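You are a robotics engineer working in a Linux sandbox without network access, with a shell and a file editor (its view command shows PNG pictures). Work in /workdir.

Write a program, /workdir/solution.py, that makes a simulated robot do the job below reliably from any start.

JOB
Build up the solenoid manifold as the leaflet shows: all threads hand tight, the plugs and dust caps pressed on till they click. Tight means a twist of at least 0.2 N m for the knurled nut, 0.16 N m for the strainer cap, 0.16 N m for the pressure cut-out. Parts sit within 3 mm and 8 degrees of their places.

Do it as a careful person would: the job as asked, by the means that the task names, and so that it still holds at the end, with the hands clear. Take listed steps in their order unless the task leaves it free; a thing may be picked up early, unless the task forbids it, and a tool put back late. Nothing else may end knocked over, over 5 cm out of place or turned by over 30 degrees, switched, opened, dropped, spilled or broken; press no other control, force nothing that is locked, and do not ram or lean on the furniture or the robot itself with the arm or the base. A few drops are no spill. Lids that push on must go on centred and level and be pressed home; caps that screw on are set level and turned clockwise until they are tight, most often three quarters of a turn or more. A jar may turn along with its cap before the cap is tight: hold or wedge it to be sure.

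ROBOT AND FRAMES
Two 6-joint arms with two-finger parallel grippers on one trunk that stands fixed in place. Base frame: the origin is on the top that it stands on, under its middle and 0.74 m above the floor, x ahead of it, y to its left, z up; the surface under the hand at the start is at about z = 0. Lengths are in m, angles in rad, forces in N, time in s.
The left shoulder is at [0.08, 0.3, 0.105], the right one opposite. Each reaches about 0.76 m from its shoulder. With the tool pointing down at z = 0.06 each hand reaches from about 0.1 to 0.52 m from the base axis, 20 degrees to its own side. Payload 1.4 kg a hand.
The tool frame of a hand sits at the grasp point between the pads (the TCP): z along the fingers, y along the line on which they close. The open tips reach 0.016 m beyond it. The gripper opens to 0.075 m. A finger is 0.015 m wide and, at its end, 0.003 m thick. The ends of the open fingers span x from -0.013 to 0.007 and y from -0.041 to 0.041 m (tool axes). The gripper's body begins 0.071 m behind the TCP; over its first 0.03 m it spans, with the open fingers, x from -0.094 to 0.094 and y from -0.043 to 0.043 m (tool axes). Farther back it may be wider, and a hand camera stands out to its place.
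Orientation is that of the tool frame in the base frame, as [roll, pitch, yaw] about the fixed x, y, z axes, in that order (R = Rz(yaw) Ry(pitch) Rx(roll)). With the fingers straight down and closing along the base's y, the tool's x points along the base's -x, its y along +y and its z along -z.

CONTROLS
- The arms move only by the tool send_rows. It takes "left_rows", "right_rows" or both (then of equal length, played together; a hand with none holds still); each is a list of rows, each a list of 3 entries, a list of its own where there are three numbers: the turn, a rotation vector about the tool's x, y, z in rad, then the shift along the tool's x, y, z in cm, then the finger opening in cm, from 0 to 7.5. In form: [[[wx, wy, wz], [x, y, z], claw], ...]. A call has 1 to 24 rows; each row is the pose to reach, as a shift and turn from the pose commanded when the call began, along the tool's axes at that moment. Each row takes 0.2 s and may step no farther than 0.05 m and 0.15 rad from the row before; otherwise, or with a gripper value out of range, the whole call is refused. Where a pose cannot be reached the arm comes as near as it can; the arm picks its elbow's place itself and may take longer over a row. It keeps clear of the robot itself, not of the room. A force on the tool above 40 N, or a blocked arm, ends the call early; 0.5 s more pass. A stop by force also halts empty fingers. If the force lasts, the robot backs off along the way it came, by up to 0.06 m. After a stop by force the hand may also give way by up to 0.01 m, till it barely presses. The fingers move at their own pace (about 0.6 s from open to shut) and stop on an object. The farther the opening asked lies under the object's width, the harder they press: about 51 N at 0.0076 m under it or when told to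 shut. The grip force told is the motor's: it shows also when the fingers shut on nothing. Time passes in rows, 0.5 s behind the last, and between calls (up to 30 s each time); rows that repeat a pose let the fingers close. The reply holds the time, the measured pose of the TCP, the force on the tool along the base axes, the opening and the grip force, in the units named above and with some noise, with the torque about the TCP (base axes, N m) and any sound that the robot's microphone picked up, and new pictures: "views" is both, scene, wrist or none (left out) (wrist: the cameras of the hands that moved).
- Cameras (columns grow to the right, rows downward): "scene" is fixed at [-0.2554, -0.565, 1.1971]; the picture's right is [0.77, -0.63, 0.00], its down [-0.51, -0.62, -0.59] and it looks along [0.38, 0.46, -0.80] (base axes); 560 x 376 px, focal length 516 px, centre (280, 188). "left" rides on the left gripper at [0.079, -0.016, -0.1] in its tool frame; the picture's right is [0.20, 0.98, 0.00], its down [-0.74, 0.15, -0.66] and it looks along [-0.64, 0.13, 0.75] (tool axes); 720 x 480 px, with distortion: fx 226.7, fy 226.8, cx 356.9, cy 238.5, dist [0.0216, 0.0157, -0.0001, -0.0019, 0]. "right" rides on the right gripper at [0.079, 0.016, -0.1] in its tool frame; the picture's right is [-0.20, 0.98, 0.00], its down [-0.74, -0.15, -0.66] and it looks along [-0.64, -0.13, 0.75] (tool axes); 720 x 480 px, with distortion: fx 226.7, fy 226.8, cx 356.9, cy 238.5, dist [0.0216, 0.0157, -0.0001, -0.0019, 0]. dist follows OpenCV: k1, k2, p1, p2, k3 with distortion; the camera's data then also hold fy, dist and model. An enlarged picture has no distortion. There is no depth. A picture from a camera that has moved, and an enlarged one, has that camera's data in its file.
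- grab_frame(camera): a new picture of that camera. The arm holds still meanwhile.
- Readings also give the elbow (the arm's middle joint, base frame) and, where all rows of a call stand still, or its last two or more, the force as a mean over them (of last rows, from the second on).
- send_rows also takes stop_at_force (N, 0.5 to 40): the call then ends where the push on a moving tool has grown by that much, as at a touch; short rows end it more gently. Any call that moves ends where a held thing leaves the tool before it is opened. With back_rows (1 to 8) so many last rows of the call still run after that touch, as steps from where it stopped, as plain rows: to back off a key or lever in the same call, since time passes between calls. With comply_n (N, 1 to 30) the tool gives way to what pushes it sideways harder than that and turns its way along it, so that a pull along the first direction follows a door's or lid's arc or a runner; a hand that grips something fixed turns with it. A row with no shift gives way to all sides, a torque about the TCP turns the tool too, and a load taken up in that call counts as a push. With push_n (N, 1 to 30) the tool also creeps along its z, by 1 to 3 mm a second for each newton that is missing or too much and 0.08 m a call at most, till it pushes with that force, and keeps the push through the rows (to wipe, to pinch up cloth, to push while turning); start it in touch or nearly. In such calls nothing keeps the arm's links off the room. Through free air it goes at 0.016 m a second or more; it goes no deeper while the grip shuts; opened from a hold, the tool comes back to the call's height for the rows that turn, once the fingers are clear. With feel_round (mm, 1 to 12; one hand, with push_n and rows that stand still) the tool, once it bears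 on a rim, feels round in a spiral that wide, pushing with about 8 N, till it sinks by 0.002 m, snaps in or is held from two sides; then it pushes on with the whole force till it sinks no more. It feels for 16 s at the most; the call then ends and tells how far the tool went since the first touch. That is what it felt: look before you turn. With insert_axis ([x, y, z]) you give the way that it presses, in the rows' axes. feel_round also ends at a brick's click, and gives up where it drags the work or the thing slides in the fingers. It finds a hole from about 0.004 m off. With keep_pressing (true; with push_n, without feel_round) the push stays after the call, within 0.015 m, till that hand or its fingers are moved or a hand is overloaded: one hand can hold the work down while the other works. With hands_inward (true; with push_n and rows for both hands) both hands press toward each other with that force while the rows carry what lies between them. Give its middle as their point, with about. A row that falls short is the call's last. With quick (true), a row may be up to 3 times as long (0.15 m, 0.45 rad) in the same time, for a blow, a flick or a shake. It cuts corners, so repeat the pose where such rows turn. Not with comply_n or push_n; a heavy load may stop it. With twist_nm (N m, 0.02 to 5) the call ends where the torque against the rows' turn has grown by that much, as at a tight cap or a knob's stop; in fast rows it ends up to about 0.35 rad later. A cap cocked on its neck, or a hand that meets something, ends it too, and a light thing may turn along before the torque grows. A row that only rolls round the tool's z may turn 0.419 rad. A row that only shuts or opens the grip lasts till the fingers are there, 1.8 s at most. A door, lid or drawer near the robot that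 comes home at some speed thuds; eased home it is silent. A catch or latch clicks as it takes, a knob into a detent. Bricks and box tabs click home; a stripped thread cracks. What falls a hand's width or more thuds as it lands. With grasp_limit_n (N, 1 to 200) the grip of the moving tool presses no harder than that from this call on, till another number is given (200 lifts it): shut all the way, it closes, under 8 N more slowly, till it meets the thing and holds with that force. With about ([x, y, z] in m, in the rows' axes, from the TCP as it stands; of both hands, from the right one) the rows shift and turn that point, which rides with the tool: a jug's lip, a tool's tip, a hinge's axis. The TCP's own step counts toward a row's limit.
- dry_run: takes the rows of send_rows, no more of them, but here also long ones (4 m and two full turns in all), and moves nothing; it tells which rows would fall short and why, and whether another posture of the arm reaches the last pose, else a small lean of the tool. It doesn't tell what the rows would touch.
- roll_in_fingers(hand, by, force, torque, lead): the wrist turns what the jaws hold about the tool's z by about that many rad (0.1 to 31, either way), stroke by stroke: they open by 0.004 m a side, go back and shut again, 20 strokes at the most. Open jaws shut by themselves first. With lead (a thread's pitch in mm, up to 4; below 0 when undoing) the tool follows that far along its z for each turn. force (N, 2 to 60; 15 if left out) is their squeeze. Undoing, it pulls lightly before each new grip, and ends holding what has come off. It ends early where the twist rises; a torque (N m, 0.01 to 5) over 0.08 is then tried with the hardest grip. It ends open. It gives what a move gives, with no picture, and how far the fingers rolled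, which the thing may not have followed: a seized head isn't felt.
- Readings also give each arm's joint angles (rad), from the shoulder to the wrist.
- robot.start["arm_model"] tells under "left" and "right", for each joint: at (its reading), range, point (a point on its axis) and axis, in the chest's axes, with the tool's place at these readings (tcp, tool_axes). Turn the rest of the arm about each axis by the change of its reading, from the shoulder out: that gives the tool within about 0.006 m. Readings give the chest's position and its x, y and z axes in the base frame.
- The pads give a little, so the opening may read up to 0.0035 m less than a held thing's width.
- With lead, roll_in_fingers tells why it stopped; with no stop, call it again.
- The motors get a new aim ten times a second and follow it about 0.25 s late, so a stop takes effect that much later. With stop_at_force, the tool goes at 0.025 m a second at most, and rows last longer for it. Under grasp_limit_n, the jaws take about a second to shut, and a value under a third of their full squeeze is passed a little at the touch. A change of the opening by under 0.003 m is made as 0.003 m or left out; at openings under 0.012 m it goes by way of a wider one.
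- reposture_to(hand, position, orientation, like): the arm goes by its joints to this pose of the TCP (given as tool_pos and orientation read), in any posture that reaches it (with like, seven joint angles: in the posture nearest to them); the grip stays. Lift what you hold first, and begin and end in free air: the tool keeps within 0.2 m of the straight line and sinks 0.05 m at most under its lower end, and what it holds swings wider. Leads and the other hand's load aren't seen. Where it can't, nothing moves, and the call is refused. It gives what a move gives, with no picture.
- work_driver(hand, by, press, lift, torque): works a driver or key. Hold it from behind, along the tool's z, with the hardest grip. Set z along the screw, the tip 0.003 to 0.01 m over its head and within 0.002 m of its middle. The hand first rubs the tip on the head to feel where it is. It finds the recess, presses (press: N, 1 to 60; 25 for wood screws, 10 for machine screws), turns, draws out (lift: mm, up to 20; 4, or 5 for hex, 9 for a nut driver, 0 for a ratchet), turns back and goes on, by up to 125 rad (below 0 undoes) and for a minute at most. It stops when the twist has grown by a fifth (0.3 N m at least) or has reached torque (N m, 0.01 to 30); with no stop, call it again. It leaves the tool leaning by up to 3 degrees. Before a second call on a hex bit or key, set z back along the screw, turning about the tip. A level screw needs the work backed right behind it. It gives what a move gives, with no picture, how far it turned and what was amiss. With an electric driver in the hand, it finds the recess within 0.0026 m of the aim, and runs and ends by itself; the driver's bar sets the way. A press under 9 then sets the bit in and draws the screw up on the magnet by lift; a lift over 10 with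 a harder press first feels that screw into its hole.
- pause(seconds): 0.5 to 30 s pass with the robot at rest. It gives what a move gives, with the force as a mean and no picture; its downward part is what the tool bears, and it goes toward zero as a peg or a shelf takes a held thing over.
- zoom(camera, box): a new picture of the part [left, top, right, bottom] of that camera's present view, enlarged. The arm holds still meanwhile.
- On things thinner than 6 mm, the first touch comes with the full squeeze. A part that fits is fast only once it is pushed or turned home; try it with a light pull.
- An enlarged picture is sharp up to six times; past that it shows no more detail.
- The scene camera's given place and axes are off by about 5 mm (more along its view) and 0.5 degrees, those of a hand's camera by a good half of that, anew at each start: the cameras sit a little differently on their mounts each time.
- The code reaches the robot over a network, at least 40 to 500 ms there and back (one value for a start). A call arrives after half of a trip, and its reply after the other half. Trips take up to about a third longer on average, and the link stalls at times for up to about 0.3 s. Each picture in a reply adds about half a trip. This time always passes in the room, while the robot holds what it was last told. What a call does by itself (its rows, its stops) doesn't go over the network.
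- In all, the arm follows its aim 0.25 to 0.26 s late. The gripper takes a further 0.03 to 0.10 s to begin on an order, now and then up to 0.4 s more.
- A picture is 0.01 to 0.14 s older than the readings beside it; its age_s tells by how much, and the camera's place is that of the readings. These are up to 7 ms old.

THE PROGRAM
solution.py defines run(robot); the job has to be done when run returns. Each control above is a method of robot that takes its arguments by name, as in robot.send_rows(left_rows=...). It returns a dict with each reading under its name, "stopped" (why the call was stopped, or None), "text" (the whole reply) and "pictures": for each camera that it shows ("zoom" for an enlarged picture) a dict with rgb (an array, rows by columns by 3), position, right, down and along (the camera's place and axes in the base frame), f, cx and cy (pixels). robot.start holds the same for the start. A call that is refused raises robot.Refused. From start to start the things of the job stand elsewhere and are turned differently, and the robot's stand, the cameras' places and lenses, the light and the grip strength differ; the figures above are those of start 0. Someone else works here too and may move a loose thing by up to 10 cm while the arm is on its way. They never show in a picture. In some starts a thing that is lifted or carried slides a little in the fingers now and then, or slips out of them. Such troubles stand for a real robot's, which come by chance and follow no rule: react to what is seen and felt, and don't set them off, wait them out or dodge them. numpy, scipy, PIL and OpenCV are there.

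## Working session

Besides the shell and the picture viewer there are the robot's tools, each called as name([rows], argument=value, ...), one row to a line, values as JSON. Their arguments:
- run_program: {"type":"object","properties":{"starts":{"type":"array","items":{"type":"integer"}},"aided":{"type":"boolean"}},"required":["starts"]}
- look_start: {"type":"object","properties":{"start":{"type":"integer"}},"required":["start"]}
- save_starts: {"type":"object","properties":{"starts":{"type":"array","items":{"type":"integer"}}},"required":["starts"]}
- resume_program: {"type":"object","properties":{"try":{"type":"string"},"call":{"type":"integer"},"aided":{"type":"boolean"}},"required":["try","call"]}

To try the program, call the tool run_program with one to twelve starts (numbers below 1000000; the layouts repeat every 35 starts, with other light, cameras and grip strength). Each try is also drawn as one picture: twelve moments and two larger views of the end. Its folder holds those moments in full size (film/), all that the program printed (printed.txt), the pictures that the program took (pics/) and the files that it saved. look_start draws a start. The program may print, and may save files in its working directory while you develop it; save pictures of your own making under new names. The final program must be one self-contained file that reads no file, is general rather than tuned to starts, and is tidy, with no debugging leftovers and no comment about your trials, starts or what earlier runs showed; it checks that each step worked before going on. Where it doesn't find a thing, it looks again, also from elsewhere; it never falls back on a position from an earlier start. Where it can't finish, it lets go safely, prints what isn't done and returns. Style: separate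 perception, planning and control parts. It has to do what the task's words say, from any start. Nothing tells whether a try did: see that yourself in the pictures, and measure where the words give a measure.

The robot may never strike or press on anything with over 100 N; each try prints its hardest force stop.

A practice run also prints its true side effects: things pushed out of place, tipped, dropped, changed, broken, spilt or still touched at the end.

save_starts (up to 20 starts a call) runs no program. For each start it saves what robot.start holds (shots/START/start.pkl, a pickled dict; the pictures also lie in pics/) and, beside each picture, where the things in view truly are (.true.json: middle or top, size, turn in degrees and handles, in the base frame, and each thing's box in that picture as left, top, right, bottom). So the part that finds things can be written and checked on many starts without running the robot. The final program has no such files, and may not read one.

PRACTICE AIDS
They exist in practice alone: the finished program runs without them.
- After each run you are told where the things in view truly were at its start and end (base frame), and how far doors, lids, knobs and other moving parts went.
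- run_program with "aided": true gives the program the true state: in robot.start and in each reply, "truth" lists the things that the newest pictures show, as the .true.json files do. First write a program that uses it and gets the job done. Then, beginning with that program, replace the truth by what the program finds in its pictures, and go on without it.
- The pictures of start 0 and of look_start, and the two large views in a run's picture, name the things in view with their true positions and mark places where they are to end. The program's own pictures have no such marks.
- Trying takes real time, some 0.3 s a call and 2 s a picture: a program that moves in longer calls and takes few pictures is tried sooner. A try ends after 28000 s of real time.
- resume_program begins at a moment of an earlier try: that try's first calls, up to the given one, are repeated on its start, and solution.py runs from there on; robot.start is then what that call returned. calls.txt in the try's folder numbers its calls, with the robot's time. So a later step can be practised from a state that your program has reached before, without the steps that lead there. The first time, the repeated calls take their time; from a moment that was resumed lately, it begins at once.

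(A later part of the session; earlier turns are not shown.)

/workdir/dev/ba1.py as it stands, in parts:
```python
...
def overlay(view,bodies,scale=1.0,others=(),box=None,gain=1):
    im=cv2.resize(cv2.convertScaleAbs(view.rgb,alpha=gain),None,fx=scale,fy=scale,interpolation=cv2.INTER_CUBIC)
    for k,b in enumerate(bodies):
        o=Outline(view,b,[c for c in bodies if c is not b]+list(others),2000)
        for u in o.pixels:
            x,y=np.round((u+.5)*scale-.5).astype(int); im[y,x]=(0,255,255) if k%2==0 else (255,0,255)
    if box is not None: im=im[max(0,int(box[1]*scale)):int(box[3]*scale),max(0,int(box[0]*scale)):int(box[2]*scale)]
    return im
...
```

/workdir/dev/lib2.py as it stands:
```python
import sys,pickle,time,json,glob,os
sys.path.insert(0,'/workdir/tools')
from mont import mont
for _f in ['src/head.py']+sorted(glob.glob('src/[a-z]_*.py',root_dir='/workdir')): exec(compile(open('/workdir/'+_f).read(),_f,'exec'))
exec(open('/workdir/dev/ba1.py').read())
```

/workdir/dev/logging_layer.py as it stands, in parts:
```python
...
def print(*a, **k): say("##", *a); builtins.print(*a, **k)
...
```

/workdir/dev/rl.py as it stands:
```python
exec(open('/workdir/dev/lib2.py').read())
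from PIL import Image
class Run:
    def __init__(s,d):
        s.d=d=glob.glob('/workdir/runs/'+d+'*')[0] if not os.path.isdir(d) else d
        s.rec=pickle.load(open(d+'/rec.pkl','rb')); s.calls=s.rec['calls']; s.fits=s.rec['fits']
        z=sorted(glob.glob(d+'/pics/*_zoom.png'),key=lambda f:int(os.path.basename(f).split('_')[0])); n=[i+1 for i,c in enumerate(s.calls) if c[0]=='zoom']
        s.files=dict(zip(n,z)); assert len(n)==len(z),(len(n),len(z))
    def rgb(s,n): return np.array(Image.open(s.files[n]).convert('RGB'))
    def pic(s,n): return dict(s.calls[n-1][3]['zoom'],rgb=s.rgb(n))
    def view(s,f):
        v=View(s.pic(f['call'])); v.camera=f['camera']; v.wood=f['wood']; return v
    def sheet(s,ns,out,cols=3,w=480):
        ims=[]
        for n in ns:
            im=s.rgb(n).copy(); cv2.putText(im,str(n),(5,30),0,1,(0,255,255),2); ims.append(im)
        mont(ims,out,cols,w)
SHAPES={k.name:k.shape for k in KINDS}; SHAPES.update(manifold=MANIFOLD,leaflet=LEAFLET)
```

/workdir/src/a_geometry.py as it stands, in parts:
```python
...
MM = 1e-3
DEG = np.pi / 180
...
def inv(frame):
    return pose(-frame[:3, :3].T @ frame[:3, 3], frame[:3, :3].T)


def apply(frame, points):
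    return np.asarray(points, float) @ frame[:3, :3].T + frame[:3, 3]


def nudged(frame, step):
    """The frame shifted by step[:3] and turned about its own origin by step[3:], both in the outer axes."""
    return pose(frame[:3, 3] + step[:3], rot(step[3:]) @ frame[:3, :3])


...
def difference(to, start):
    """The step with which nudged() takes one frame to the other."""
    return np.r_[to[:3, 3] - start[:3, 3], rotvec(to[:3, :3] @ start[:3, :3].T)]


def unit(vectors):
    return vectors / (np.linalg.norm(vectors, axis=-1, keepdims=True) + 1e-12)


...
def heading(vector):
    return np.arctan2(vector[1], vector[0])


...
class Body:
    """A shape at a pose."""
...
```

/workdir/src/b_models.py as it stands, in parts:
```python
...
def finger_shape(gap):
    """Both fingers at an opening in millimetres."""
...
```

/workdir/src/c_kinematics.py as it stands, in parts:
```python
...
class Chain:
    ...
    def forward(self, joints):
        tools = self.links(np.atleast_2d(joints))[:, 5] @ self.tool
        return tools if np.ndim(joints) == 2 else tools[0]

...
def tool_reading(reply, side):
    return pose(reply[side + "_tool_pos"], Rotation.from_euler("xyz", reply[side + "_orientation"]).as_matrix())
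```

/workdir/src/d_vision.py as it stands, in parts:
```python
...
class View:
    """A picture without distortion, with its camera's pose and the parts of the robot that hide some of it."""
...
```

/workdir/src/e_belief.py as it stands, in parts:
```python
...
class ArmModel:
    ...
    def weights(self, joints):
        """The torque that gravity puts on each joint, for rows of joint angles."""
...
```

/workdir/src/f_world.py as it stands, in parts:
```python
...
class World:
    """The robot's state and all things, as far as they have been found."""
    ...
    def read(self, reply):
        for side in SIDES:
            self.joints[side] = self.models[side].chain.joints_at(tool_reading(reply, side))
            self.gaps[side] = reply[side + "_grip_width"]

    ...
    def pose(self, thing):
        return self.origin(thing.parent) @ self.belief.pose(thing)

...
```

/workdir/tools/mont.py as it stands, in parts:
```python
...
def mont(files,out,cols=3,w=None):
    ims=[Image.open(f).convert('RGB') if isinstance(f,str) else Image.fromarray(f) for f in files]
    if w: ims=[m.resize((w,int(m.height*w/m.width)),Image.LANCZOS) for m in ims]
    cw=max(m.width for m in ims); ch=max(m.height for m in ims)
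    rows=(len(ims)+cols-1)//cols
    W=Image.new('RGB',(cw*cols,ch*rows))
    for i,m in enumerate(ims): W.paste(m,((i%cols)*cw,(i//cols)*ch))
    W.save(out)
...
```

```bash
cd /workdir && for r in 015_start0 015_start1 015_start5; do echo $r; awk '/^\[[0-9]+ [0-9]+s\]/{last=$1" "$3" "$4" "$5} /zoom/{z=$1} /^    fit (left|right)/{ n++; for(i=1;i<=NF;i++) {if ($i ~ /^s[0-9]/) s=substr($i,2)+0; if ($i ~ /^q[0-9]/) q=substr($i,2)+0}; if (s>12 && q>0.4) print "  ",last,z,$0} END{print n}' runs/$r/log.txt | cut -c1-140; done; cat > /tmp/a.py <<'P'
exec(open('/workdir/dev/rl.py').read())
R=Run('015_start5')
for n in (372,373,374,375,376):
    c=R.calls[n-1]; print(n,c[0],{k:v for k,v in c[2].items() if k.startswith('left_') and ('pos' in k or 'joint' in k)}, {k:v for k,v in c[3].get('zoom',{}).items() if k in('age_s','position','f','cx','cy')}, c[1].get('box'))
print(np.array([r[1] for r in R.calls[372][1]['left_rows']]))
P
python3 /tmp/a.py
```

```text
015_start0
   [290 send r 3 [291]     fit right pressure cut-out q0.54 n387 s12.3 | -0.3 -0.2 -14.3 -0.3 0.7 -0.0
   [381 send l 19 [382]     fit left seal ring q0.61 n272 s14.4 | -1.9 0.3 5.6 -0.5 -0.6 1.2
   [409 send l 11 [410]     fit left seal ring q0.63 n265 s12.9 | -1.9 -0.8 5.2 0.5 -0.4 -2.3
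   [543 send l 24 [544]     fit left knurled nut q0.66 n251 s12.3 | -0.2 0.5 0.6 -2.3 -0.3 -0.0
   [549 send l 24 [550]     fit left knurled nut q0.68 n252 s12.1 | -0.0 0.4 0.4 -2.2 0.0 -0.0
257
015_start1
   [567 send r 21 [568]     fit right coil plug q0.51 n643 s13.5 | -2.1 3.9 0.8 0.2 0.2 -0.7
233
015_start5
   [33 send l 7 [34]     fit left red dust cap q0.74 n220 s16.0 | 10.3 5.7 4.9 -0.3 -0.2 -0.8
   [35 send l 3 [36]     fit left red dust cap q0.73 n213 s13.2 | 1.0 1.2 1.9 -0.1 0.2 0.2
   [113 send l 14 [114]     fit left strainer cap q0.81 n498 s15.8 | -3.3 1.8 4.5 0.8 -0.5 -0.4
   [248 send l 20 [249]     fit left seal ring q0.51 n268 s16.2 | 0.2 -2.9 5.1 0.3 -0.6 0.0
   [304 send l 11 [305]     fit left seal ring q0.50 n271 s12.6 | -0.0 -1.4 5.0 0.5 -0.4 -0.2
   [373 send l 13 [374]     fit left green coil q0.73 n1203 s87.1 | -7.9 3.1 2.7 0.4 -0.3 0.7
   [457 send l 23 [458]     fit left knurled nut q0.66 n247 s15.7 | -0.1 0.8 0.5 -1.8 -0.4 0.0
195
372 send_rows {'left_tool_pos': [0.3962, 0.4431, 0.1501], 'left_joint angles': [-0.281, 0.424, 0.0, 1.216, 1.395, 1.723, -0.461]} {} None
373 send_rows {'left_tool_pos': [0.3997, 0.5975, 0.0778], 'left_joint angles': [-0.712, 0.817, 0.0, 0.848, 1.367, 1.73, 0.564]} {} None
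374 zoom {} {'position': array([0.3948, 0.5001, 0.1597]), 'f': 885.5, 'cx': 345.8, 'cy': 482.8, 'age_s': 0.102} [267.8352214715563, 114.3603283120884, 452.8422035427397, 237.698316359544]
375 send_rows {'left_tool_pos': [0.3945, 0.6311, 0.0653], 'left_joint angles': [-0.696, 0.724, 0.0, 1.077, 1.129, 2.004, 0.869]} {} None
376 zoom {} {'position': array([0.424 , 0.518 , 0.1159]), 'f': 671.5, 'cx': 309.6, 'cy': 531.5, 'age_s': 0.107} [251.4616852273262, 56.90479988926302, 496.3740222683272, 220.17969124993039]
[[ 0.0405  1.0556  0.7279]
 [ 0.1039  2.1323  1.4856]
 [ 0.1937  3.2338  2.2725]
 [ 0.3145  4.3634  3.0881]
 [ 0.4713  5.5235  3.9315]
 [ 0.67    6.7162  4.8019]
 [ 0.9168  7.9426  5.6981]
 [ 1.2187  9.2031  6.6189]
 [ 1.5826 10.4969  7.5628]
 [ 2.016  11.8226  8.5281]
 [ 2.4315 12.9395  9.3403]
 [ 2.7153 13.6364  9.8466]
 [ 2.7153 13.6364  9.8466]]
```

```bash
cd /workdir && cat > /tmp/a.py <<'P'
exec(open('/workdir/dev/rl.py').read())
for name in ('015_start0','015_start1','015_start5'):
    R=Run(name); st=R.rec['start']; mount={s:inv(tool_reading(st,s))@View(st['pictures'][s]).camera for s in SIDES}
    last=st; D=[]
    for i,c in enumerate(R.calls):
        if c[0]=='send_rows': last=c[2]
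        elif c[0]=='zoom' and c[1]['camera'] in SIDES:
            s=c[1]['camera']; p=c[3]['zoom']; cam=tool_reading(last,s)@mount[s]
            D.append((i+1,np.linalg.norm(p['position']-cam[:3,3])*1e3,np.degrees(np.arccos(np.clip(unit(np.array(p['along']))@cam[:3,2],-1,1))),p['age_s']))
    D=np.array(D); print(name,np.percentile(D[:,1],[50,90,99,100]),np.percentile(D[:,2],[50,90,99,100])); print(D[np.argsort(-D[:,1])[:5]]); print(D[D[:,0]==374])
R=Run('015_start5'); f=[f for f in R.fits if f['call']==374][-1]; g=[f for f in R.fits if f['call']==376][-1]
ims=[]
for h in (f,g):
    v=R.view(h); B=[Body(SHAPES[n],T) for n,p,T in h['things'] if 'coil' in n and p=='bench']+[Body(finger_shape(round(h['gaps']['left']/MM,1)),h['tools']['left'])]
    ims.append(overlay(v,B))
mont(ims,'/tmp/o.png',2,650)
P
python3 /tmp/a.py
```

```text
015_start0 [0.3605 0.5659 1.1843 1.5511] [0.0765 0.1667 0.2411 0.2593]
[[137.       1.5511   0.1217   0.045 ]
 [ 63.       1.3964   0.2593   0.052 ]
 [606.       1.0798   0.1608   0.046 ]
 [623.       0.9772   0.0403   0.049 ]
 [624.       0.9772   0.067    0.045 ]]
[[374.       0.2957   0.011    0.048 ]]
015_start1 [0.3925 0.6783 0.9571 1.0419] [0.1162 0.2325 0.2579 0.2739]
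[[723.       1.0419   0.2291   0.108 ]
 [216.       0.9788   0.0453   0.111 ]
 [389.       0.9284   0.158    0.126 ]
 [568.       0.878    0.1335   0.123 ]
 [540.       0.8648   0.2233   0.124 ]]
[]
015_start5 [0.4525 0.6282 0.8327 1.3461] [0.0814 0.1336 0.1782 0.1947]
[[277.       1.3461   0.179    0.098 ]
 [207.       0.8569   0.0034   0.117 ]
 [386.       0.7467   0.0863   0.114 ]
 [387.       0.7467   0.086    0.092 ]
 [577.       0.7232   0.1217   0.104 ]]
[[374.       0.5677   0.0862   0.102 ]]
```

View /tmp/o.png

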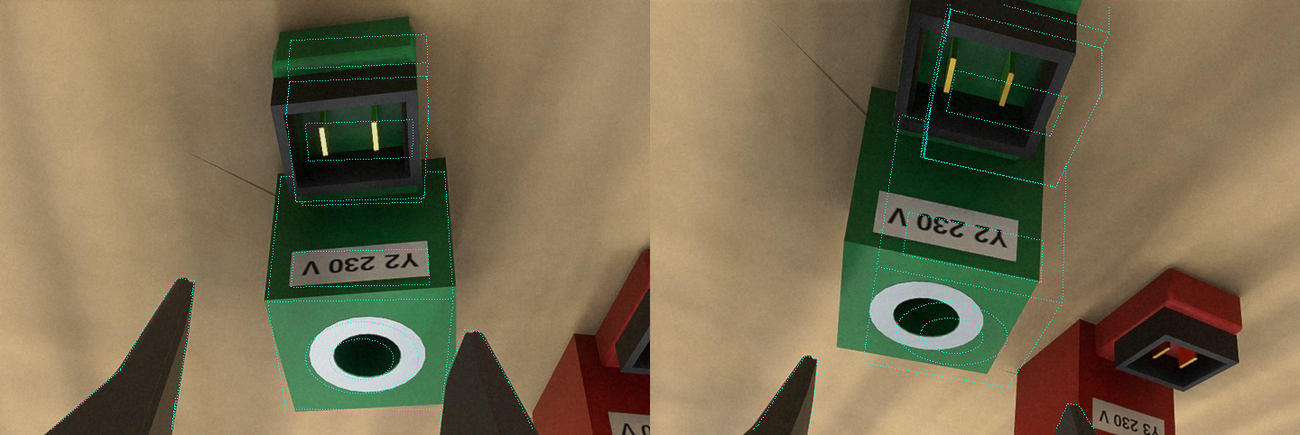

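```bash
cd /workdir && cat > /tmp/a.py <<'P'
exec(open('/workdir/dev/rl.py').read())
def truth(R,n):
    T=R.calls[n-1][2].get('truth') or []
    return T.get('things',[]) if isinstance(T,dict) else T
for name in ('015_start0','015_start1','015_start5'):
    R=Run(name); print(name)
    man=[t for n in range(1,60) for t in truth(R,n) if 'manifold' in t['name'] and t['size'][0]>0.3][0]; print(man['name'],man['centre'],man['yaw'],man['size'])
    F=[f for f in R.fits if f['shape']=='manifold']
    for f in F[:8]+F[8::12]:
        M=f['things'][0][2]; c=apply(M,(0,0.0275,0)); print('  ',f['call'],f['name'],((c[:2]-man['centre'][:2])*1e3).round(1),round(heading(M[:3,0])/DEG-man['yaw'],1), 'q%.2f s%.1f'%(f['quality'],f['surprise']))
P
python3 /tmp/a.py
```

```text
015_start0Traceback (most recent call last):
  File "/tmp/a.py", line 7, in <module>
    man=[t for n in range(1,60) for t in truth(R,n) if 'manifold' in t['name'] and t['size'][0]>0.3][0]; print(man['name'],man['centre'],man['yaw'],man['size'])
        ~~~~~~~~~~~~~~~~~~~~~~~~~~~~~~~~~~~~~~~~~~~~~~~~~~~~~~~~~~~~~~~~~~~~~~~~~~~~~~~~~~~~~~~~~~~~^^^
IndexError: list index out of range
```

```bash
cd /workdir && python3 -c "
import json
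for t in json.load(open('shots/5/pics/000_scene.true.json'))['things']: print(t['name'],t.get('centre'),t.get('size'),t.get('yaw'), [k for k in t if k not in ('name','centre','size','yaw','tilt','foot_top_z','box')])
" | tail -8; cat > /tmp/a.py <<'P'
exec(open('/workdir/dev/rl.py').read())
def truth(R,n):
    T=R.calls[n-1][2].get('truth') or []
    return T.get('things',[]) if isinstance(T,dict) else T
for name in ('015_start0','015_start1','015_start5'):
    R=Run(name); print(name)
    T0=[t for n in range(1,30) for t in truth(R,n) if 'centre' in t and max(t['size'])<0.08]
    P=np.array([t['centre'] for t in T0])
    for f in R.fits[::1]:
        if f['call']<24: continue
        if f is not next((g for g in R.fits if g['call']>=24+((f['call']-24)//70)*70),None): continue
        A=[];B=[]
        for n,p,T in f['things']:
            if p=='bench' and n not in('manifold','leaflet'):
                K=next(k for k in KINDS if k.name==n); c=apply(T,K.hull.middle); d=np.linalg.norm(P[:,:2]-c[:2],axis=1)
                if d.min()<0.035: A.append(c[:2]); B.append(P[d.argmin(),:2])
        if len(A)<3: continue
        A=np.array(A);B=np.array(B); a=(A-A.mean(0))@[1,1j]; b=(B-B.mean(0))@[1,1j]; z=(a*b.conj()).sum()/(abs(b)**2).sum()
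        o=(A.mean(0)@[1,1j]-z*(B.mean(0)@[1,1j]))
        print('  ',f['call'],len(A),'rot %.2f scale %.4f origin %.1f %.1f resid %.1f'%(np.angle(z)/DEG,abs(z),o.real*1e3,o.imag*1e3,np.sqrt((abs(a-z*b)**2).mean())*1e3),'mean err',((A-B).mean(0)*1e3).round(1))
P
python3 /tmp/a.py
```

```text
coil plug [0.201, 0.201, 0.013] [0.025, 0.038, 0.036] -109.0 []
knurled nut [0.083, -0.064, 0.008] [0.027, 0.027, 0.016] 171.0 []
coil plug [0.413, -0.136, 0.013] [0.025, 0.038, 0.036] 31.0 []
knurled nut [0.251, -0.214, 0.008] [0.027, 0.027, 0.016] -148.0 []
coil plug [0.339, -0.149, 0.013] [0.025, 0.038, 0.036] 9.0 []
strainer cap [0.412, 0.516, 0.014] [0.036, 0.036, 0.027] -177.0 []
pressure cut-out [0.278, 0.232, 0.013] [0.026, 0.026, 0.046] -112.0 []
dust cap [0.104, 0.129, 0.008] [0.022, 0.022, 0.016] -176.0 []
015_start0
   24 5 rot 0.18 scale 1.0019 origin 1.2 -3.8 resid 0.8 mean err [ 0.4 -1.7]
   94 14 rot 0.06 scale 1.0003 origin -1.5 -1.9 resid 0.7 mean err [-1.6 -1.5]
   170 13 rot 0.11 scale 1.0007 origin -2.5 -1.5 resid 0.7 mean err [-2.6 -0.9]
   234 13 rot 0.10 scale 1.0008 origin -2.5 -1.5 resid 0.7 mean err [-2.6 -0.9]
   305 12 rot 0.02 scale 1.0003 origin -2.7 -1.7 resid 0.7 mean err [-2.7 -1.6]
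   374 12 rot 0.03 scale 1.0005 origin -2.7 -1.8 resid 0.7 mean err [-2.6 -1.5]
   445 9 rot -0.01 scale 1.0009 origin -3.1 -1.5 resid 0.7 mean err [-2.8 -1.5]
   515 6 rot -0.04 scale 1.0015 origin -2.8 -1.5 resid 0.7 mean err [-2.4 -1.6]
   586 5 rot -0.16 scale 1.0000 origin -2.7 -1.1 resid 0.7 mean err [-2.6 -1.7]
   659 4 rot -0.07 scale 1.0014 origin -3.3 -1.7 resid 0.5 mean err [-3.  -1.9]
   724 3 rot 0.16 scale 1.0004 origin -3.1 -2.9 resid 0.2 mean err [-3.1 -2.1]
   803 3 rot 0.16 scale 1.0004 origin -3.1 -2.9 resid 0.2 mean err [-3.1 -2.1]
015_start1
   100 10 rot -0.10 scale 1.0005 origin 0.9 -2.3 resid 0.6 mean err [ 1.3 -2.8]
   166 9 rot -0.08 scale 1.0006 origin 0.8 -2.2 resid 0.6 mean err [ 1.1 -2.5]
   236 9 rot -0.18 scale 1.0005 origin 0.2 -2.4 resid 0.6 mean err [ 0.8 -3.4]
   307 9 rot -0.17 scale 1.0006 origin 0.3 -2.5 resid 0.6 mean err [ 0.9 -3.4]
   375 6 rot -0.04 scale 1.0003 origin -0.2 -2.6 resid 0.6 mean err [-0.1 -2.8]
   449 4 rot -0.10 scale 0.9972 origin 0.8 -3.3 resid 0.5 mean err [-0.2 -3.2]
   521 3 rot -0.06 scale 0.9975 origin 0.3 -3.7 resid 0.3 mean err [-0.6 -3.5]
015_start5
   97 12 rot -1.43 scale 1.0006 origin 14.6 -0.5 resid 3.3 mean err [22.1 -8.3]
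   170 11 rot -1.43 scale 1.0010 origin 14.2 -0.7 resid 3.5 mean err [21.4 -8.2]
   242 10 rot -1.43 scale 1.0013 origin 14.2 -0.7 resid 3.7 mean err [21.5 -8.2]
   305 8 rot -1.41 scale 0.9996 origin 14.5 -0.3 resid 4.0 mean err [20.  -7.5]
   374 6 rot -1.39 scale 0.9964 origin 14.9 0.0 resid 4.5 mean err [16.7 -7.3]
   447 3 rot -1.52 scale 0.9949 origin 15.6 2.5 resid 0.3 mean err [13.1 -5.7]
   519 3 rot -1.52 scale 0.9949 origin 15.6 2.5 resid 0.3 mean err [13.1 -5.7]
```

```bash
cd /workdir && grep -v -E "zoom|miss|arrive" runs/015_start5/log.txt | sed -n 1,95p | cut -c1-130 | grep -v -E "send"; cat > /tmp/a.py <<'P'
exec(open('/workdir/dev/rl.py').read())
def truth(R,n):
    T=R.calls[n-1][2].get('truth') or []
    return T.get('things',[]) if isinstance(T,dict) else T
R=Run('015_start5')
for n in range(15,45):
    print(n,[(t['name'],t['centre']) for t in truth(R,n) if t['name'] in('mesh strainer','dust cap')]) if R.calls[n-1][0]=='zoom' else 0
P
python3 /tmp/a.py
```

```text
    fit scene manifold q0.74 n633 s0.6 | -1.9 6.3 -5.6 -0.1 0.2 3.0
    fit scene leaflet q0.95 n238 s2.1 | -18.2 16.6 3.3 0.1 0.4 -0.8
    fit scene manifold q0.75 n1631 s0.7 | 1.3 1.6 -2.3 0.0 0.2 0.1
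    fit left fingers q0.41 n170 s1.8 | -1.6 2.9 -2.1 -0.0 0.1 0.0
    fit left manifold q0.69 n1390 s2.8 | -15.1 -16.9 -21.7 -1.8 5.0 -1.8
    fit left fingers q0.65 n169 s2.6 | -1.8 -4.2 0.2 -0.2 -0.0 0.0
    fit left manifold q0.55 n1319 s9.3 | 2.8 1.6 12.3 -0.1 0.5 -0.3
    fit left fingers q0.49 n185 s0.7 | -0.1 0.1 0.4 0.0 -0.0 -0.0
    fit left manifold q0.68 n1179 s4.1 | 3.3 1.0 0.9 -0.0 0.1 0.0
    fit right fingers q0.67 n147 s2.3 | 0.7 0.2 4.5 0.0 0.0 0.0
    fit right manifold q0.60 n1186 s3.7 | -14.7 2.7 -4.4 -1.5 2.9 -1.9
    fit right fingers q0.89 n148 s0.4 | 0.1 -0.0 0.4 -0.0 0.0 0.0
    fit right manifold q0.68 n1551 s5.2 | -8.3 6.9 5.0 2.3 0.5 -0.8
    cand [345. 723.] red coil up [0. 0. 1.] g665 q0.66 sh0.41
    cand [333. 696.] red coil up [0. 0. 1.] g746 q0.65 sh0.42
    cand [414. 657.] green coil up [0. 0. 1.] g1842 q0.82 sh0.76
    fit scene green coil q0.89 n140 s0.4 | 4.6 2.8 -4.4 -0.1 -0.1 3.9
    cand [360. 687.] red coil up [0. 0. 1.] g284 q0.71 sh0.17
    cand [ -9. 336.] seal ring up [1. 0. 0.] g100 q0.65 sh0.55
    fit scene seal ring q0.33 n25 s0.1 | -0.4 -2.6 -0.1 0.0 -0.0 5.2
    cand [-18. 384.] seal ring up [1. 0. 0.] g92 q0.62 sh0.53
    cand [171. 438.] mesh strainer up [1. 0. 0.] g132 q0.92 sh0.37
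    cand [267. 513.] blue coil up [0. 0. 1.] g2380 q0.88 sh0.96
    fit scene blue coil q0.91 n162 s0.4 | 0.7 3.7 -4.5 0.2 0.1 -2.2
    cand [426. 507.] strainer cap up [0. 0. 1.] g1174 q0.94 sh0.95
    fit scene strainer cap q0.90 n70 s0.1 | 0.4 1.0 0.0 0.1 -0.2 -2.2
    cand [222. 210.] coil plug up [1. 0. 0.] g795 q0.84 sh1.00
    fit scene coil plug q0.69 n168 s0.2 | -0.6 -0.2 -1.6 0.1 -0.2 -5.7
    cand [285. 213.] knurled nut up [1. 0. 0.] g272 q0.76 sh1.00
    fit scene knurled nut q0.43 n71 s0.0 | 2.5 2.1 -0.1 0.0 0.1 -2.3
    cand [303. 249.] pressure cut-out up [1. 0. 0.] g363 q0.85 sh0.63
    fit scene pressure cut-out q0.67 n105 s0.2 | 1.5 -2.5 1.3 0.1 -0.1 6.4
    cand [336. 645.] red dust cap up [1. 0. 0.] g206 q0.75 sh0.68
    fit scene red dust cap q0.66 n14 s0.2 | 0.8 -0.4 0.1 -0.0 0.0 -8.7
    cand [330. 582.] seal ring up [0. 0. 1.] g303 q0.95 sh1.00
    fit scene seal ring q0.69 n61 s0.1 | -1.3 -1.6 1.6 0.0 -0.0 -2.7
    cand [351. 495.] seal ring up [0. 0. 1.] g297 q0.95 sh1.00
    fit scene seal ring q0.80 n57 s0.1 | -1.2 -1.8 2.1 0.0 -0.0 4.7
    cand [516. 471.] seal ring up [0. 0. 1.] g286 q0.96 sh1.00
    fit scene seal ring q0.86 n58 s0.0 | -0.8 -1.3 1.3 0.0 -0.0 -1.4
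    cand [285. 561.] coil plug up [0. 0. 1.] g10 q0.70 sh0.05
    cand [144. 354.] mesh strainer up [1. 0. 0.] g198 q0.78 sh0.48
    cand [387. -21.] knurled nut up [0. 0. 1.] g207 q0.96 sh0.34
    cand [102. 252.] mesh strainer up [1. 0. 0.] g85 q0.96 sh0.65
    cand [  9. 240.] seal ring up [1. 0. 0.] g115 q0.66 sh0.61
    cand [  3. 270.] coil plug up [ 0. -1.  0.] g93 q0.75 sh0.29
    cand [231.  30.] blue dust cap up [0. 0. 1.] g410 q0.75 sh1.00
    fit scene blue dust cap q0.93 n49 s0.1 | 0.1 0.5 -1.8 0.1 -0.2 0.7
    cand [114. 126.] red dust cap up [0. 0. 1.] g420 q0.82 sh1.00
    fit scene red dust cap q0.95 n50 s0.1 | 0.1 -0.0 -0.6 0.2 -0.1 3.1
    cand [369. -36.] knurled nut up [0. 0. 1.] g304 q0.97 sh0.48
    cand [ 84. -75.] knurled nut up [0. 0. 1.] g233 q0.79 sh1.00
    fit scene knurled nut q0.73 n117 s0.3 | -0.2 0.2 0.4 0.3 -0.3 5.4
    cand [ 24. 159.] mesh strainer up [1. 0. 0.] g153 q0.73 sh0.48
    cand [ 33. 111.] mesh strainer up [1. 0. 0.] g141 q0.70 sh0.51
    fit scene mesh strainer q0.44 n54 s0.1 | -1.0 5.1 0.3 0.0 0.0 -4.2
    cand [264. -42.] knurled nut up [1. 0. 0.] g-140 q0.50 sh1.00
    cand [ 255. -105.] knurled nut up [1. 0. 0.] g-151 q0.43 sh1.00
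    cand [270.   0.] knurled nut up [1. 0. 0.] g-136 q0.47 sh1.00
    cand [261. -63.] knurled nut up [1. 0. 0.] g-142 q0.46 sh1.00
    cand [ 252. -126.] knurled nut up [1. 0. 0.] g-55 q0.42 sh0.22
    cand [258. -81.] knurled nut up [1. 0. 0.] g-143 q0.46 sh1.00
    cand [267. -21.] knurled nut up [1. 0. 0.] g-138 q0.47 sh1.00
    cand [273.  21.] knurled nut up [1. 0. 0.] g-133 q0.47 sh1.00
    cand [ 285. -129.] knurled nut up [1. 0. 0.] g-75 q0.15 sh0.21
    cand [294. -45.] knurled nut up [1. 0. 0.] g-138 q0.47 sh1.00
    cand [ 351. -186.] coil plug up [1. 0. 0.] g870 q0.39 sh0.98
    cand [ 378. -198.] coil plug up [1. 0. 0.] g896 q0.55 sh0.96
    fit scene coil plug q0.16 n146 s0.0 | 1.2 -1.5 -0.0 0.0 0.0 3.1
    cand [ 420. -141.] coil plug up [1. 0. 0.] g678 q0.72 sh1.00
    fit scene coil plug q0.62 n154 s0.0 | 0.5 0.8 -1.0 -0.0 -0.1 -0.2
    cand [ 345. -153.] coil plug up [1. 0. 0.] g603 q0.72 sh1.00
    fit scene coil plug q0.56 n173 s0.1 | -3.3 2.1 0.2 -0.0 -0.0 7.1
  plan mesh strainer cpu 0.8 l(0.028 0.093) t-29 o9 c1.6 | l(0.144 0.035) t-30 o9 c0.8 | r(0.144 0.023) t-44 o9 c1.2 | r(0.200 0.1
== inspect mesh strainer [ 21.9 126.3  10.2]
    cand [ 26. 103.] mesh strainer up [0. 0. 1.] g-394 q0.54 sh1.00
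## trouble the mesh strainer is not where it was
  plan red dust cap cpu 0.1 l(0.116 0.129) t-6 o9 c1.1 | l(0.436 0.396) t-7 o4 c0.9
== inspect red dust cap [115.8 127.3  -0. ]
17 [('mesh strainer', [0.104, 0.594, 0.024]), ('dust cap', [0.104, 0.129, 0.008])]
20 [('mesh strainer', [0.104, 0.594, 0.024]), ('dust cap', [0.104, 0.129, 0.008])]
21 [('mesh strainer', [0.104, 0.594, 0.024]), ('dust cap', [0.104, 0.129, 0.008])]
22 [('mesh strainer', [0.104, 0.594, 0.024]), ('dust cap', [0.104, 0.129, 0.008])]
23 [('mesh strainer', [0.104, 0.594, 0.024]), ('dust cap', [0.104, 0.129, 0.008])]
24 [('mesh strainer', [0.104, 0.594, 0.024]), ('dust cap', [0.104, 0.129, 0.008])]
25 [('mesh strainer', [0.104, 0.594, 0.024]), ('dust cap', [0.104, 0.129, 0.008])]
26 [('mesh strainer', [0.104, 0.594, 0.024]), ('dust cap', [0.104, 0.129, 0.008])]
27 [('mesh strainer', [0.104, 0.594, 0.024]), ('dust cap', [0.104, 0.129, 0.008])]
28 [('mesh strainer', [0.104, 0.594, 0.024]), ('dust cap', [0.104, 0.129, 0.008])]
30 [('mesh strainer', [0.104, 0.594, 0.024]), ('dust cap', [0.104, 0.129, 0.008])]
34 [('mesh strainer', [0.104, 0.594, 0.024]), ('dust cap', [0.104, 0.129, 0.008])]
36 [('mesh strainer', [0.104, 0.594, 0.024]), ('dust cap', [0.104, 0.129, 0.008])]
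```

```bash
cd /workdir && cat > /tmp/a.py <<'P'
exec(open('/workdir/dev/rl.py').read())
from scipy.optimize import least_squares
def truth(R,n):
    T=R.calls[n-1][2].get('truth') or []
    return T.get('things',[]) if isinstance(T,dict) else T
R=Run('015_start5'); st=R.rec['start']
T=[t for n in range(500,len(R.calls)) for t in truth(R,n) if 'centre' in t and t['centre'][2]>0.045]
S={(t['name'],tuple(t['centre'][:2])) for t in T if t['name'] in('dust cap','strainer cap','seal ring')}; print(S)
caps=np.array(sorted(p for n,p in S if n=='dust cap')); d=caps[0]-caps[-1]; yaw=heading(d); M=pose((*caps[[0,-1]].mean(0),0),yaw*Z)@pose((0,-STUB*MM,0)); print(M[:3,3],yaw/DEG)
F=[f for f in R.fits if f['shape']=='manifold' and f['quality']>0.45]
mount={s:inv(tool_reading(st,s))@View(st['pictures'][s]).camera for s in SIDES}
for f in F[:16]+F[16::6]:
    true=M@inv(f['frame'])@f['camera']; read=View(R.pic(f['call'])).camera if f['call'] else View(st['pictures']['scene']).camera
    s=f['name']; tool=''
    if s!='scene': tool=difference(true@inv(mount[s]),read@inv(mount[s]))*[1e3,1e3,1e3,57.3,57.3,57.3]
    print(f['call'],s,(difference(true,read)*[1e3,1e3,1e3,57.3,57.3,57.3]).round(1),'tool',np.round(tool,1) if s!='scene' else '', np.round(f['joints'],2) if s!='scene' else '')
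P
python3 /tmp/a.py
```

```text
{('seal ring', (0.332, 0.192)), ('strainer cap', (0.36, 0.41)), ('seal ring', (0.35, 0.335)), ('dust cap', (0.421, 0.402))}
[0.421  0.3401 0.    ] 0.0
0 scene [1334.   279.5    2.7    0.2   -0.    97. ] tool  
4 scene [1333.1  274.8    0.8    0.4   -0.3   96.9] tool  
6 left [ 212.8 -240.7    7.4    5.    -1.8   98.8] tool [125.5 -78.2  14.8   5.   -1.8  98.8] [-0.28 -0.48  1.84  1.38  1.21 -0.72]
8 left [ 74.7 116.8   0.7   5.3  -1.8  98.8] tool [21.6 14.6  1.7  5.3 -1.8 98.8] [-0.23  0.12  1.71  1.4   1.56  1.32]
11 left [  45.1 -137.4    3.7    4.8   -2.8   98.5] tool [105.1  34.4   5.7   4.8  -2.8  98.5] [-0.08 -0.06  1.74  1.45  1.05 -1.37]
14 right [182.9 357.3  -9.1   2.3  -0.9  99.6] tool [189.1 333.7  -9.5   2.3  -0.9  99.6] [0.57 0.68 0.84 1.3  0.83 1.99]
17 right [357.3  70.6 -11.6  -3.3  -4.5  99.9] tool [333.8  54.7 -13.   -3.3  -4.5  99.9] [ 1.57  0.53  1.24  1.1   2.33 -1.9 ]
45 left [-11.5 -20.7  -8.5   6.4  -3.   98.7] tool [-140.2    4.9    0.7    6.4   -3.    98.7] [-0.27  0.53  1.25  1.33  1.58  0.1 ]
51 left [-18.6 -16.2  -8.6   6.5  -3.1  98.8] tool [-146.3    7.9    0.6    6.5   -3.1   98.8] [-0.27  0.56  1.24  1.33  1.59  0.1 ]
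58 left [-18.2 -15.6  -8.5   6.5  -3.1  98.8] tool [-146.2    9.2    0.7    6.5   -3.1   98.8] [-0.26  0.56  1.27  1.3   1.59  0.1 ]
60 left [-18.2 -15.7  -8.5   6.6  -3.1  98.8] tool [-146.3    9.2    0.7    6.6   -3.1   98.8] [-0.26  0.56  1.28  1.29  1.59  0.1 ]
69 left [-14.9 -16.8  -7.8   6.6  -3.1  98.8] tool [-146.2    9.6    1.8    6.6   -3.1   98.8] [-0.26  0.54  1.33  1.23  1.58  0.1 ]
73 left [-16.6 -15.4  -8.8   6.6  -3.2  98.7] tool [-144.4    9.7    0.6    6.6   -3.2   98.7] [-0.26  0.56  1.22  1.34  1.59  0.1 ]
87 left [264.  168.1 -10.7   3.   -6.3  98.7] tool [190.8 277.5  -1.5   3.   -6.3  98.7] [0.5  0.53 1.27 1.32 1.58 0.08]
91 left [261.8 168.1 -10.5   3.1  -6.4  98.7] tool [188.1 278.3  -1.1   3.1  -6.4  98.7] [0.5  0.53 1.28 1.3  1.58 0.08]
97 left [259.7 169.9 -10.7   3.1  -6.5  98.7] tool [186.6 280.2  -1.2   3.1  -6.5  98.7] [0.49 0.54 1.29 1.29 1.57 0.08]
99 left [260.  169.2 -10.8   3.1  -6.5  98.7] tool [187.  279.3  -1.3   3.1  -6.5  98.7] [0.49 0.54 1.3  1.28 1.57 0.08]
141 left [ -91.5 -204.6   -3.2    6.4   -3.    98.7] tool [-84.6 -62.7   0.7   6.4  -3.   98.7] [-0.26  0.29  1.54  1.38  1.45 -1.28]
190 left [ -90.5 -205.2   -3.3    6.4   -3.    98.8] tool [-84.7 -60.6   0.7   6.4  -3.   98.8] [-0.27  0.29  1.56  1.36  1.43 -1.28]
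257 left [ 99.6 -81.3 -10.2   6.1  -4.1  98.9] tool [ 1.9  7.6 -0.5  6.1 -4.1 98.9] [-0.1   0.23  1.56  1.35  1.54 -0.25]
321 left [252.1  65.7 -12.    4.3  -6.2  98.8] tool [160.9 142.8  -3.2   4.3  -6.2  98.8] [0.32 0.3  1.47 1.44 1.58 0.17]
356 left [-52.9 -64.7  -2.1   5.   -5.9  98.7] tool [ 1.   2.3 -0.8  5.  -5.9 98.7] [ 0.17  0.15  1.68  1.43  1.84 -1.55]
401 left [208.3 -43.1  -2.    4.8  -5.8  98.6] tool [80.9 76.6 11.2  4.8 -5.8 98.6] [ 0.11 -0.16  2.04  0.86  1.55 -0.05]
449 left [ 20.8 -50.1  -4.2   4.7  -5.5  98.9] tool [83.8 72.5 -0.3  4.7 -5.5 98.9] [ 0.21  0.18  1.65  1.4   1.48 -1.24]
500 left [ 21.7 -48.9  -4.5   4.7  -5.6  98.9] tool [83.8 72.9 -0.5  4.7 -5.6 98.9] [ 0.21  0.19  1.65  1.4   1.48 -1.23]
572 left [214.5 -51.  -10.3   5.2  -5.5  98.6] tool [114.5  37.   -0.2   5.2  -5.5  98.6] [ 0.11  0.05  1.78  1.28  1.56 -0.03]
634 left [284.7  25.5 -12.9   4.2  -6.3  98.6] tool [199.2  98.   -4.6   4.2  -6.3  98.6] [0.34 0.19 1.66 1.4  1.56 0.19]
```

```bash
cd /workdir && sed -i 's|^caps=.*|yaw=heading(np.array([0.332-0.35,0.192-0.335])); M=pose((0.341,0.2635,0),yaw*Z); print(M[:3,3],yaw/DEG)|' /tmp/a.py && python3 /tmp/a.py | cut -c1-150
```

```text
{('seal ring', (0.332, 0.192)), ('dust cap', (0.421, 0.402)), ('strainer cap', (0.36, 0.41)), ('seal ring', (0.35, 0.335))}
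[0.341  0.2635 0.    ] -97.17432423648228
0 scene [11.7 -5.8  2.7  0.1 -0.2 -0.2] tool  
4 scene [ 7.1 -4.3  0.8  0.1 -0.4 -0.2] tool  
6 left [-2.1 -3.1  7.4  1.7 -4.4  1.7] tool [ 2.2  1.4 14.8  1.7 -4.4  1.7] [-0.28 -0.48  1.84  1.38  1.21 -0.72]
8 left [ 0.3  7.5  0.7  1.9 -4.5  1.7] tool [ 5.9 10.2  1.7  1.9 -4.5  1.7] [-0.23  0.12  1.71  1.4   1.56  1.32]
11 left [-6.8 -3.6  3.7  0.9 -4.8  1.4] tool [-0.1 -1.8  5.7  0.9 -4.8  1.4] [-0.08 -0.06  1.74  1.45  1.05 -1.37]
14 right [-9.1 -5.7 -9.1  0.7 -2.   2.5] tool [-5.1 -4.6 -9.5  0.7 -2.   2.5] [0.57 0.68 0.84 1.3  0.83 1.99]
17 right [  2.7  10.6 -11.6  -4.8  -0.4   2.8] tool [  2.8   0.3 -13.   -4.8  -0.4   2.8] [ 1.57  0.53  1.24  1.1   2.33 -1.9 ]
45 left [-4.6  0.6 -8.5  1.7 -6.   1.7] tool [ 3.7  5.5  0.7  1.7 -6.   1.7] [-0.27  0.53  1.25  1.33  1.58  0.1 ]
51 left [-4.9  0.8 -8.6  1.8 -6.1  1.7] tool [ 3.5  5.8  0.6  1.8 -6.1  1.7] [-0.27  0.56  1.24  1.33  1.59  0.1 ]
58 left [-4.9  0.9 -8.5  1.8 -6.1  1.7] tool [ 3.5  6.   0.7  1.8 -6.1  1.7] [-0.26  0.56  1.27  1.3   1.59  0.1 ]
60 left [-5.   0.9 -8.5  1.8 -6.1  1.7] tool [ 3.5  6.   0.7  1.8 -6.1  1.7] [-0.26  0.56  1.28  1.29  1.59  0.1 ]
69 left [-4.7  1.1 -7.8  1.8 -6.1  1.7] tool [ 3.6  6.2  1.8  1.8 -6.1  1.7] [-0.26  0.54  1.33  1.23  1.58  0.1 ]
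73 left [-4.8  0.8 -8.8  1.7 -6.2  1.6] tool [ 3.9  5.7  0.6  1.7 -6.2  1.6] [-0.26  0.56  1.22  1.34  1.59  0.1 ]
87 left [ -9.  -14.4 -10.7  -2.4  -5.6   1.6] tool [  0.6 -15.9  -1.5  -2.4  -5.6   1.6] [0.5  0.53 1.27 1.32 1.58 0.08]
91 left [ -9.4 -14.6 -10.5  -2.5  -5.8   1.6] tool [  0.4 -16.2  -1.1  -2.5  -5.8   1.6] [0.5  0.53 1.28 1.3  1.58 0.08]
97 left [ -9.2 -14.1 -10.7  -2.5  -5.8   1.6] tool [  0.7 -15.7  -1.2  -2.5  -5.8   1.6] [0.49 0.54 1.29 1.29 1.57 0.08]
99 left [ -9.2 -13.9 -10.8  -2.4  -5.8   1.6] tool [  0.7 -15.5  -1.3  -2.4  -5.8   1.6] [0.49 0.54 1.3  1.28 1.57 0.08]
141 left [-12.9  -2.   -3.2   1.7  -6.    1.6] tool [-1.6  2.4  0.7  1.7 -6.   1.6] [-0.26  0.29  1.54  1.38  1.45 -1.28]
190 left [-12.6  -2.3  -3.3   1.7  -6.    1.7] tool [-1.3  2.   0.7  1.7 -6.   1.7] [-0.27  0.29  1.56  1.36  1.43 -1.28]
257 left [ -7.2  -4.3 -10.2   0.8  -6.4   1.8] tool [ 3.2 -0.3 -0.5  0.8 -6.4  1.8] [-0.1   0.23  1.56  1.35  1.54 -0.25]
321 left [ -8.  -10.6 -12.   -1.5  -6.4   1.8] tool [  2.9 -10.8  -3.2  -1.5  -6.4   1.8] [0.32 0.3  1.47 1.44 1.58 0.17]
356 left [-21.2  -5.8  -2.1  -1.   -6.7   1.6] tool [-6.1 -7.6 -0.8 -1.  -6.7  1.6] [ 0.17  0.15  1.68  1.43  1.84 -1.55]
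401 left [-4.3 -8.4 -2.  -1.  -6.5  1.6] tool [ 1.8 -6.2 11.2 -1.  -6.5  1.6] [ 0.11 -0.16  2.04  0.86  1.55 -0.05]
449 left [-15.1  -8.6  -4.2  -0.9  -6.3   1.8] tool [-2.1 -9.4 -0.3 -0.9 -6.3  1.8] [ 0.21  0.18  1.65  1.4   1.48 -1.24]
500 left [-15.7  -8.9  -4.5  -1.   -6.4   1.8] tool [-2.5 -9.8 -0.5 -1.  -6.4  1.8] [ 0.21  0.19  1.65  1.4   1.48 -1.23]
572 left [ -6.9  -7.9 -10.3  -0.6  -6.6   1.5] tool [ 3.6 -6.5 -0.2 -0.6 -6.6  1.5] [ 0.11  0.05  1.78  1.28  1.56 -0.03]
634 left [ -9.2 -10.9 -12.9  -1.7  -6.5   1.5] tool [  2.3 -11.9  -4.6  -1.7  -6.5   1.5] [0.34 0.19 1.66 1.4  1.56 0.19]
```

```bash
cd /workdir && cat > dev/batch.py <<'P'
exec(open('/workdir/dev/rl.py').read())
from scipy.optimize import least_squares
def truth(R,n):
    T=R.calls[n-1][2].get('truth') or []
    return T.get('things',[]) if isinstance(T,dict) else T
def true_manifold(R):
    F=[f for f in R.fits if f['shape']=='manifold'][-1]; M=F['things'][0][2]
    T=[t for n in range(len(R.calls)//2,len(R.calls)) for t in truth(R,n) if 'centre' in t and t['centre'][2]>0.045 and t['name'] in('dust cap','strainer cap','seal ring','pressure cut-out')]
    spots={'dust cap':[(HOUSING,STUB),(NIPPLE,STUB)],'strainer cap':[(HOUSING,0)],'seal ring':[(x,0) for x in POSTS],'pressure cut-out':[(NIPPLE,0)]}
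    A=[];B=[]
    for t in T:
        if t['foot_top_z'][0]>{'dust cap':.058,'strainer cap':.08,'seal ring':.05,'pressure cut-out':.066}[t['name']]: continue
        s=min(spots[t['name']],key=lambda s:np.linalg.norm(apply(M,(s[0]*MM,s[1]*MM,0))[:2]-t['centre'][:2])); A.append(complex(*s)*MM); B.append(complex(*t['centre'][:2]))
    A=np.array(A);B=np.array(B); z=((B-B.mean())*(A-A.mean()).conj()).sum(); z/=abs(z); o=B.mean()-z*A.mean()
    return pose((o.real,o.imag,0),np.angle(z)*Z)
if __name__=='__main__':
  for name in sys.argv[1:]:
    R=Run(name); st=R.rec['start']; M=true_manifold(R); W=World(st)
    for side in SIDES:
        F=[f for f in R.fits if f['shape']=='manifold' and f['quality']>0.45 and f['name']==side]; m=W.models[side]
        keep=[]
        for f in F:
            if all(np.abs(f['joints']-g['joints']).max()>0.05 for g in keep): keep.append(f)
        F=keep
        Q=np.array([f['joints'] for f in F]); Wt=m.weights(Q)
        for sf in (1.5,30):
            sig=np.r_[[.04]*6,[.006]*6,np.array([0.01,1,1,5,5,5])*1e-3,[sf*MM]*3,[.3*DEG]*3,[3*MM]*3,[.25*DEG]*3]; mean=np.r_[np.zeros(12),np.array([0,1,1,6,6,6])*1e-3,np.zeros(12)]
            def res(x,raw=False):
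                p=mean+x*sig; q=Q+p[:6]+p[6:12]*(Q-m.MIDDLE)+p[12:18]*Wt
                C=nudged(m.foot,p[18:24])@inv(m.foot)@m.chain.forward(q)@nudged(m.mount,p[24:30])
                out=[]
                for c,f in zip(C,F):
                    seen=c@inv(f['camera'])@f['frame']; pt=f['camera']@pose((0,0,0.12)); d=difference(c@pose((0,0,0.12)),M@inv(f['frame'])@pt); out.append(d/np.r_[[.7*MM]*3,[.25*DEG]*3])
                return np.array(out) if raw else np.r_[np.ravel(out),x]
            s=least_squares(res,np.zeros(30)); p=mean+s.x*sig; r=res(s.x,True)
            print(name,side,len(F),'footsig',sf,'cost %.0f'%(2*s.cost),'rms',np.sqrt((r**2).mean(0)).round(1),'\n   off',(p[:6]/DEG).round(1),'gear',(p[6:12]*1e3).round(0),'sag',(p[12:18]*1e3).round(1),'foot',(p[18:21]/MM).round(1),(p[21:24]/DEG).round(1))
P
python3 dev/batch.py 015_start0 015_start1 015_start5
```

```text
015_start0 left 43 footsig 1.5 cost 96 rms [0.4 0.6 0.7 0.5 0.3 0.4] 
   off [-0.1 -0.1  1.4 -1.1  0.1  3.2] gear [ 3. -1. -2.  2.  3. -2.] sag [-0.   0.6  1.   8.8  4.8  6. ] foot [ 3.9  1.6 -1.3] [ 0. -1.  0.]
015_start0 left 43 footsig 30 cost 85 rms [0.4 0.6 0.7 0.5 0.3 0.4] 
   off [-0.1 -0.2  1.2 -0.8  0.1  3.2] gear [ 4. -0. -1. -1.  3. -3.] sag [-0.   0.7  0.9  6.9  4.7  6. ] foot [ 4.7  1.7 -3.2] [ 0.  -1.1  0. ]
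015_start0 right 11 footsig 1.5 cost 32 rms [0.7 0.6 0.4 0.5 0.5 0.6] 
   off [ 0.8  0.1  0.2 -0.2  2.8  0.2] gear [ 0. -3. -1.  4.  5. -0.] sag [-0.   0.5  1.   4.4  3.2  6. ] foot [ 0.5  0.7 -0.5] [0.2 0.1 0. ]
015_start0 right 11 footsig 30 cost 31 rms [0.7 0.5 0.4 0.4 0.5 0.5] 
   off [ 0.7 -0.2  0.1  0.3  2.7  0.2] gear [ 2. -2. -1.  4.  5. -0.] sag [0.  0.6 0.9 2.7 3.5 6. ] foot [ 2.   2.1 -3.5] [0.3 0.  0. ]
015_start1 left 36 footsig 1.5 cost 71 rms [0.5 0.7 0.5 0.5 0.4 0.3] 
   off [-0.2 -0.2  1.1 -2.1 -1.  -1. ] gear [ 5. -1. -3.  2.  3. -2.] sag [-0.   0.8  1.   4.9  5.2  6. ] foot [-0.3  1.7 -0.4] [ 0.2 -1.   0. ]
015_start1 left 36 footsig 30 cost 69 rms [0.5 0.7 0.5 0.5 0.4 0.3] 
   off [-0.2 -0.2  1.  -2.  -1.  -0.9] gear [ 4. -1. -2.  1.  3. -2.] sag [-0.   0.7  0.9  4.3  5.1  6. ] foot [-0.5  2.  -0.9] [ 0.2 -1.   0. ]
015_start1 right 13 footsig 1.5 cost 61 rms [0.6 0.8 0.9 0.7 0.4 0.6] 
   off [ 0.2 -0.   0.4  0.3  2.2 -4.4] gear [-6. -3. -5.  3.  7.  2.] sag [0.  0.5 1.2 5.6 2.4 6. ] foot [ 1.5  4.5 -1.4] [-0.3  0.   0. ]
015_start1 right 13 footsig 30 cost 37 rms [0.5 0.6 0.7 0.5 0.3 0.6] 
   off [-0.2 -0.8  1.3  0.6  2.1 -4.5] gear [ 1.  0. -7.  2.  6.  1.] sag [-0.   1.1  1.1  3.6  2.9  6. ] foot [ 5.3  8.7 -4.4] [-0.  -0.3 -0. ]
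015_start5 left 33 footsig 1.5 cost 443 rms [1.3 0.6 1.2 0.6 1.7 0.5] 
   off [-0.2 -0.4  1.6 -6.7  0.   1.4] gear [ 8.  1. -9. -3. -5. -1.] sag [-0.   0.3  0.5  6.3  7.9  6. ] foot [-19.9  -0.4   4.7] [ 0.3 -0.7  0. ]
015_start5 left 33 footsig 30 cost 197 rms [1.1 0.6 0.8 0.6 1.6 0.4] 
   off [-0.2  0.3  1.3 -7.8 -0.   1.4] gear [-2. -2. -5.  5. -5.  0.] sag [ 0.  -0.1  1.  10.1  7.9  6. ] foot [-25.4  -0.4  10.4] [ 0.3 -0.3  0. ]
015_start5 right 2 footsig 1.5 cost 9 rms [0.2 0.  0.1 0.5 0.3 0.4] 
   off [-0.6 -0.7  1.8 -0.7 -0.6 -4.6] gear [-1. -0.  1. -1.  1.  1.] sag [0.  0.9 1.1 5.7 5.4 6. ] foot [-0.8 -0.  -0.4] [-0.  -0.2 -0. ]
015_start5 right 2 footsig 30 cost 6 rms [0.  0.  0.1 0.2 0.1 0.1] 
   off [-1.  -0.6  0.4  0.5 -0.7 -4.8] gear [-1. -1.  1. -0.  2.  2.] sag [-0.   0.8  1.   6.   5.2  6. ] foot [-4.8  2.4 -7.6] [-0.  -0.1 -0. ]
```

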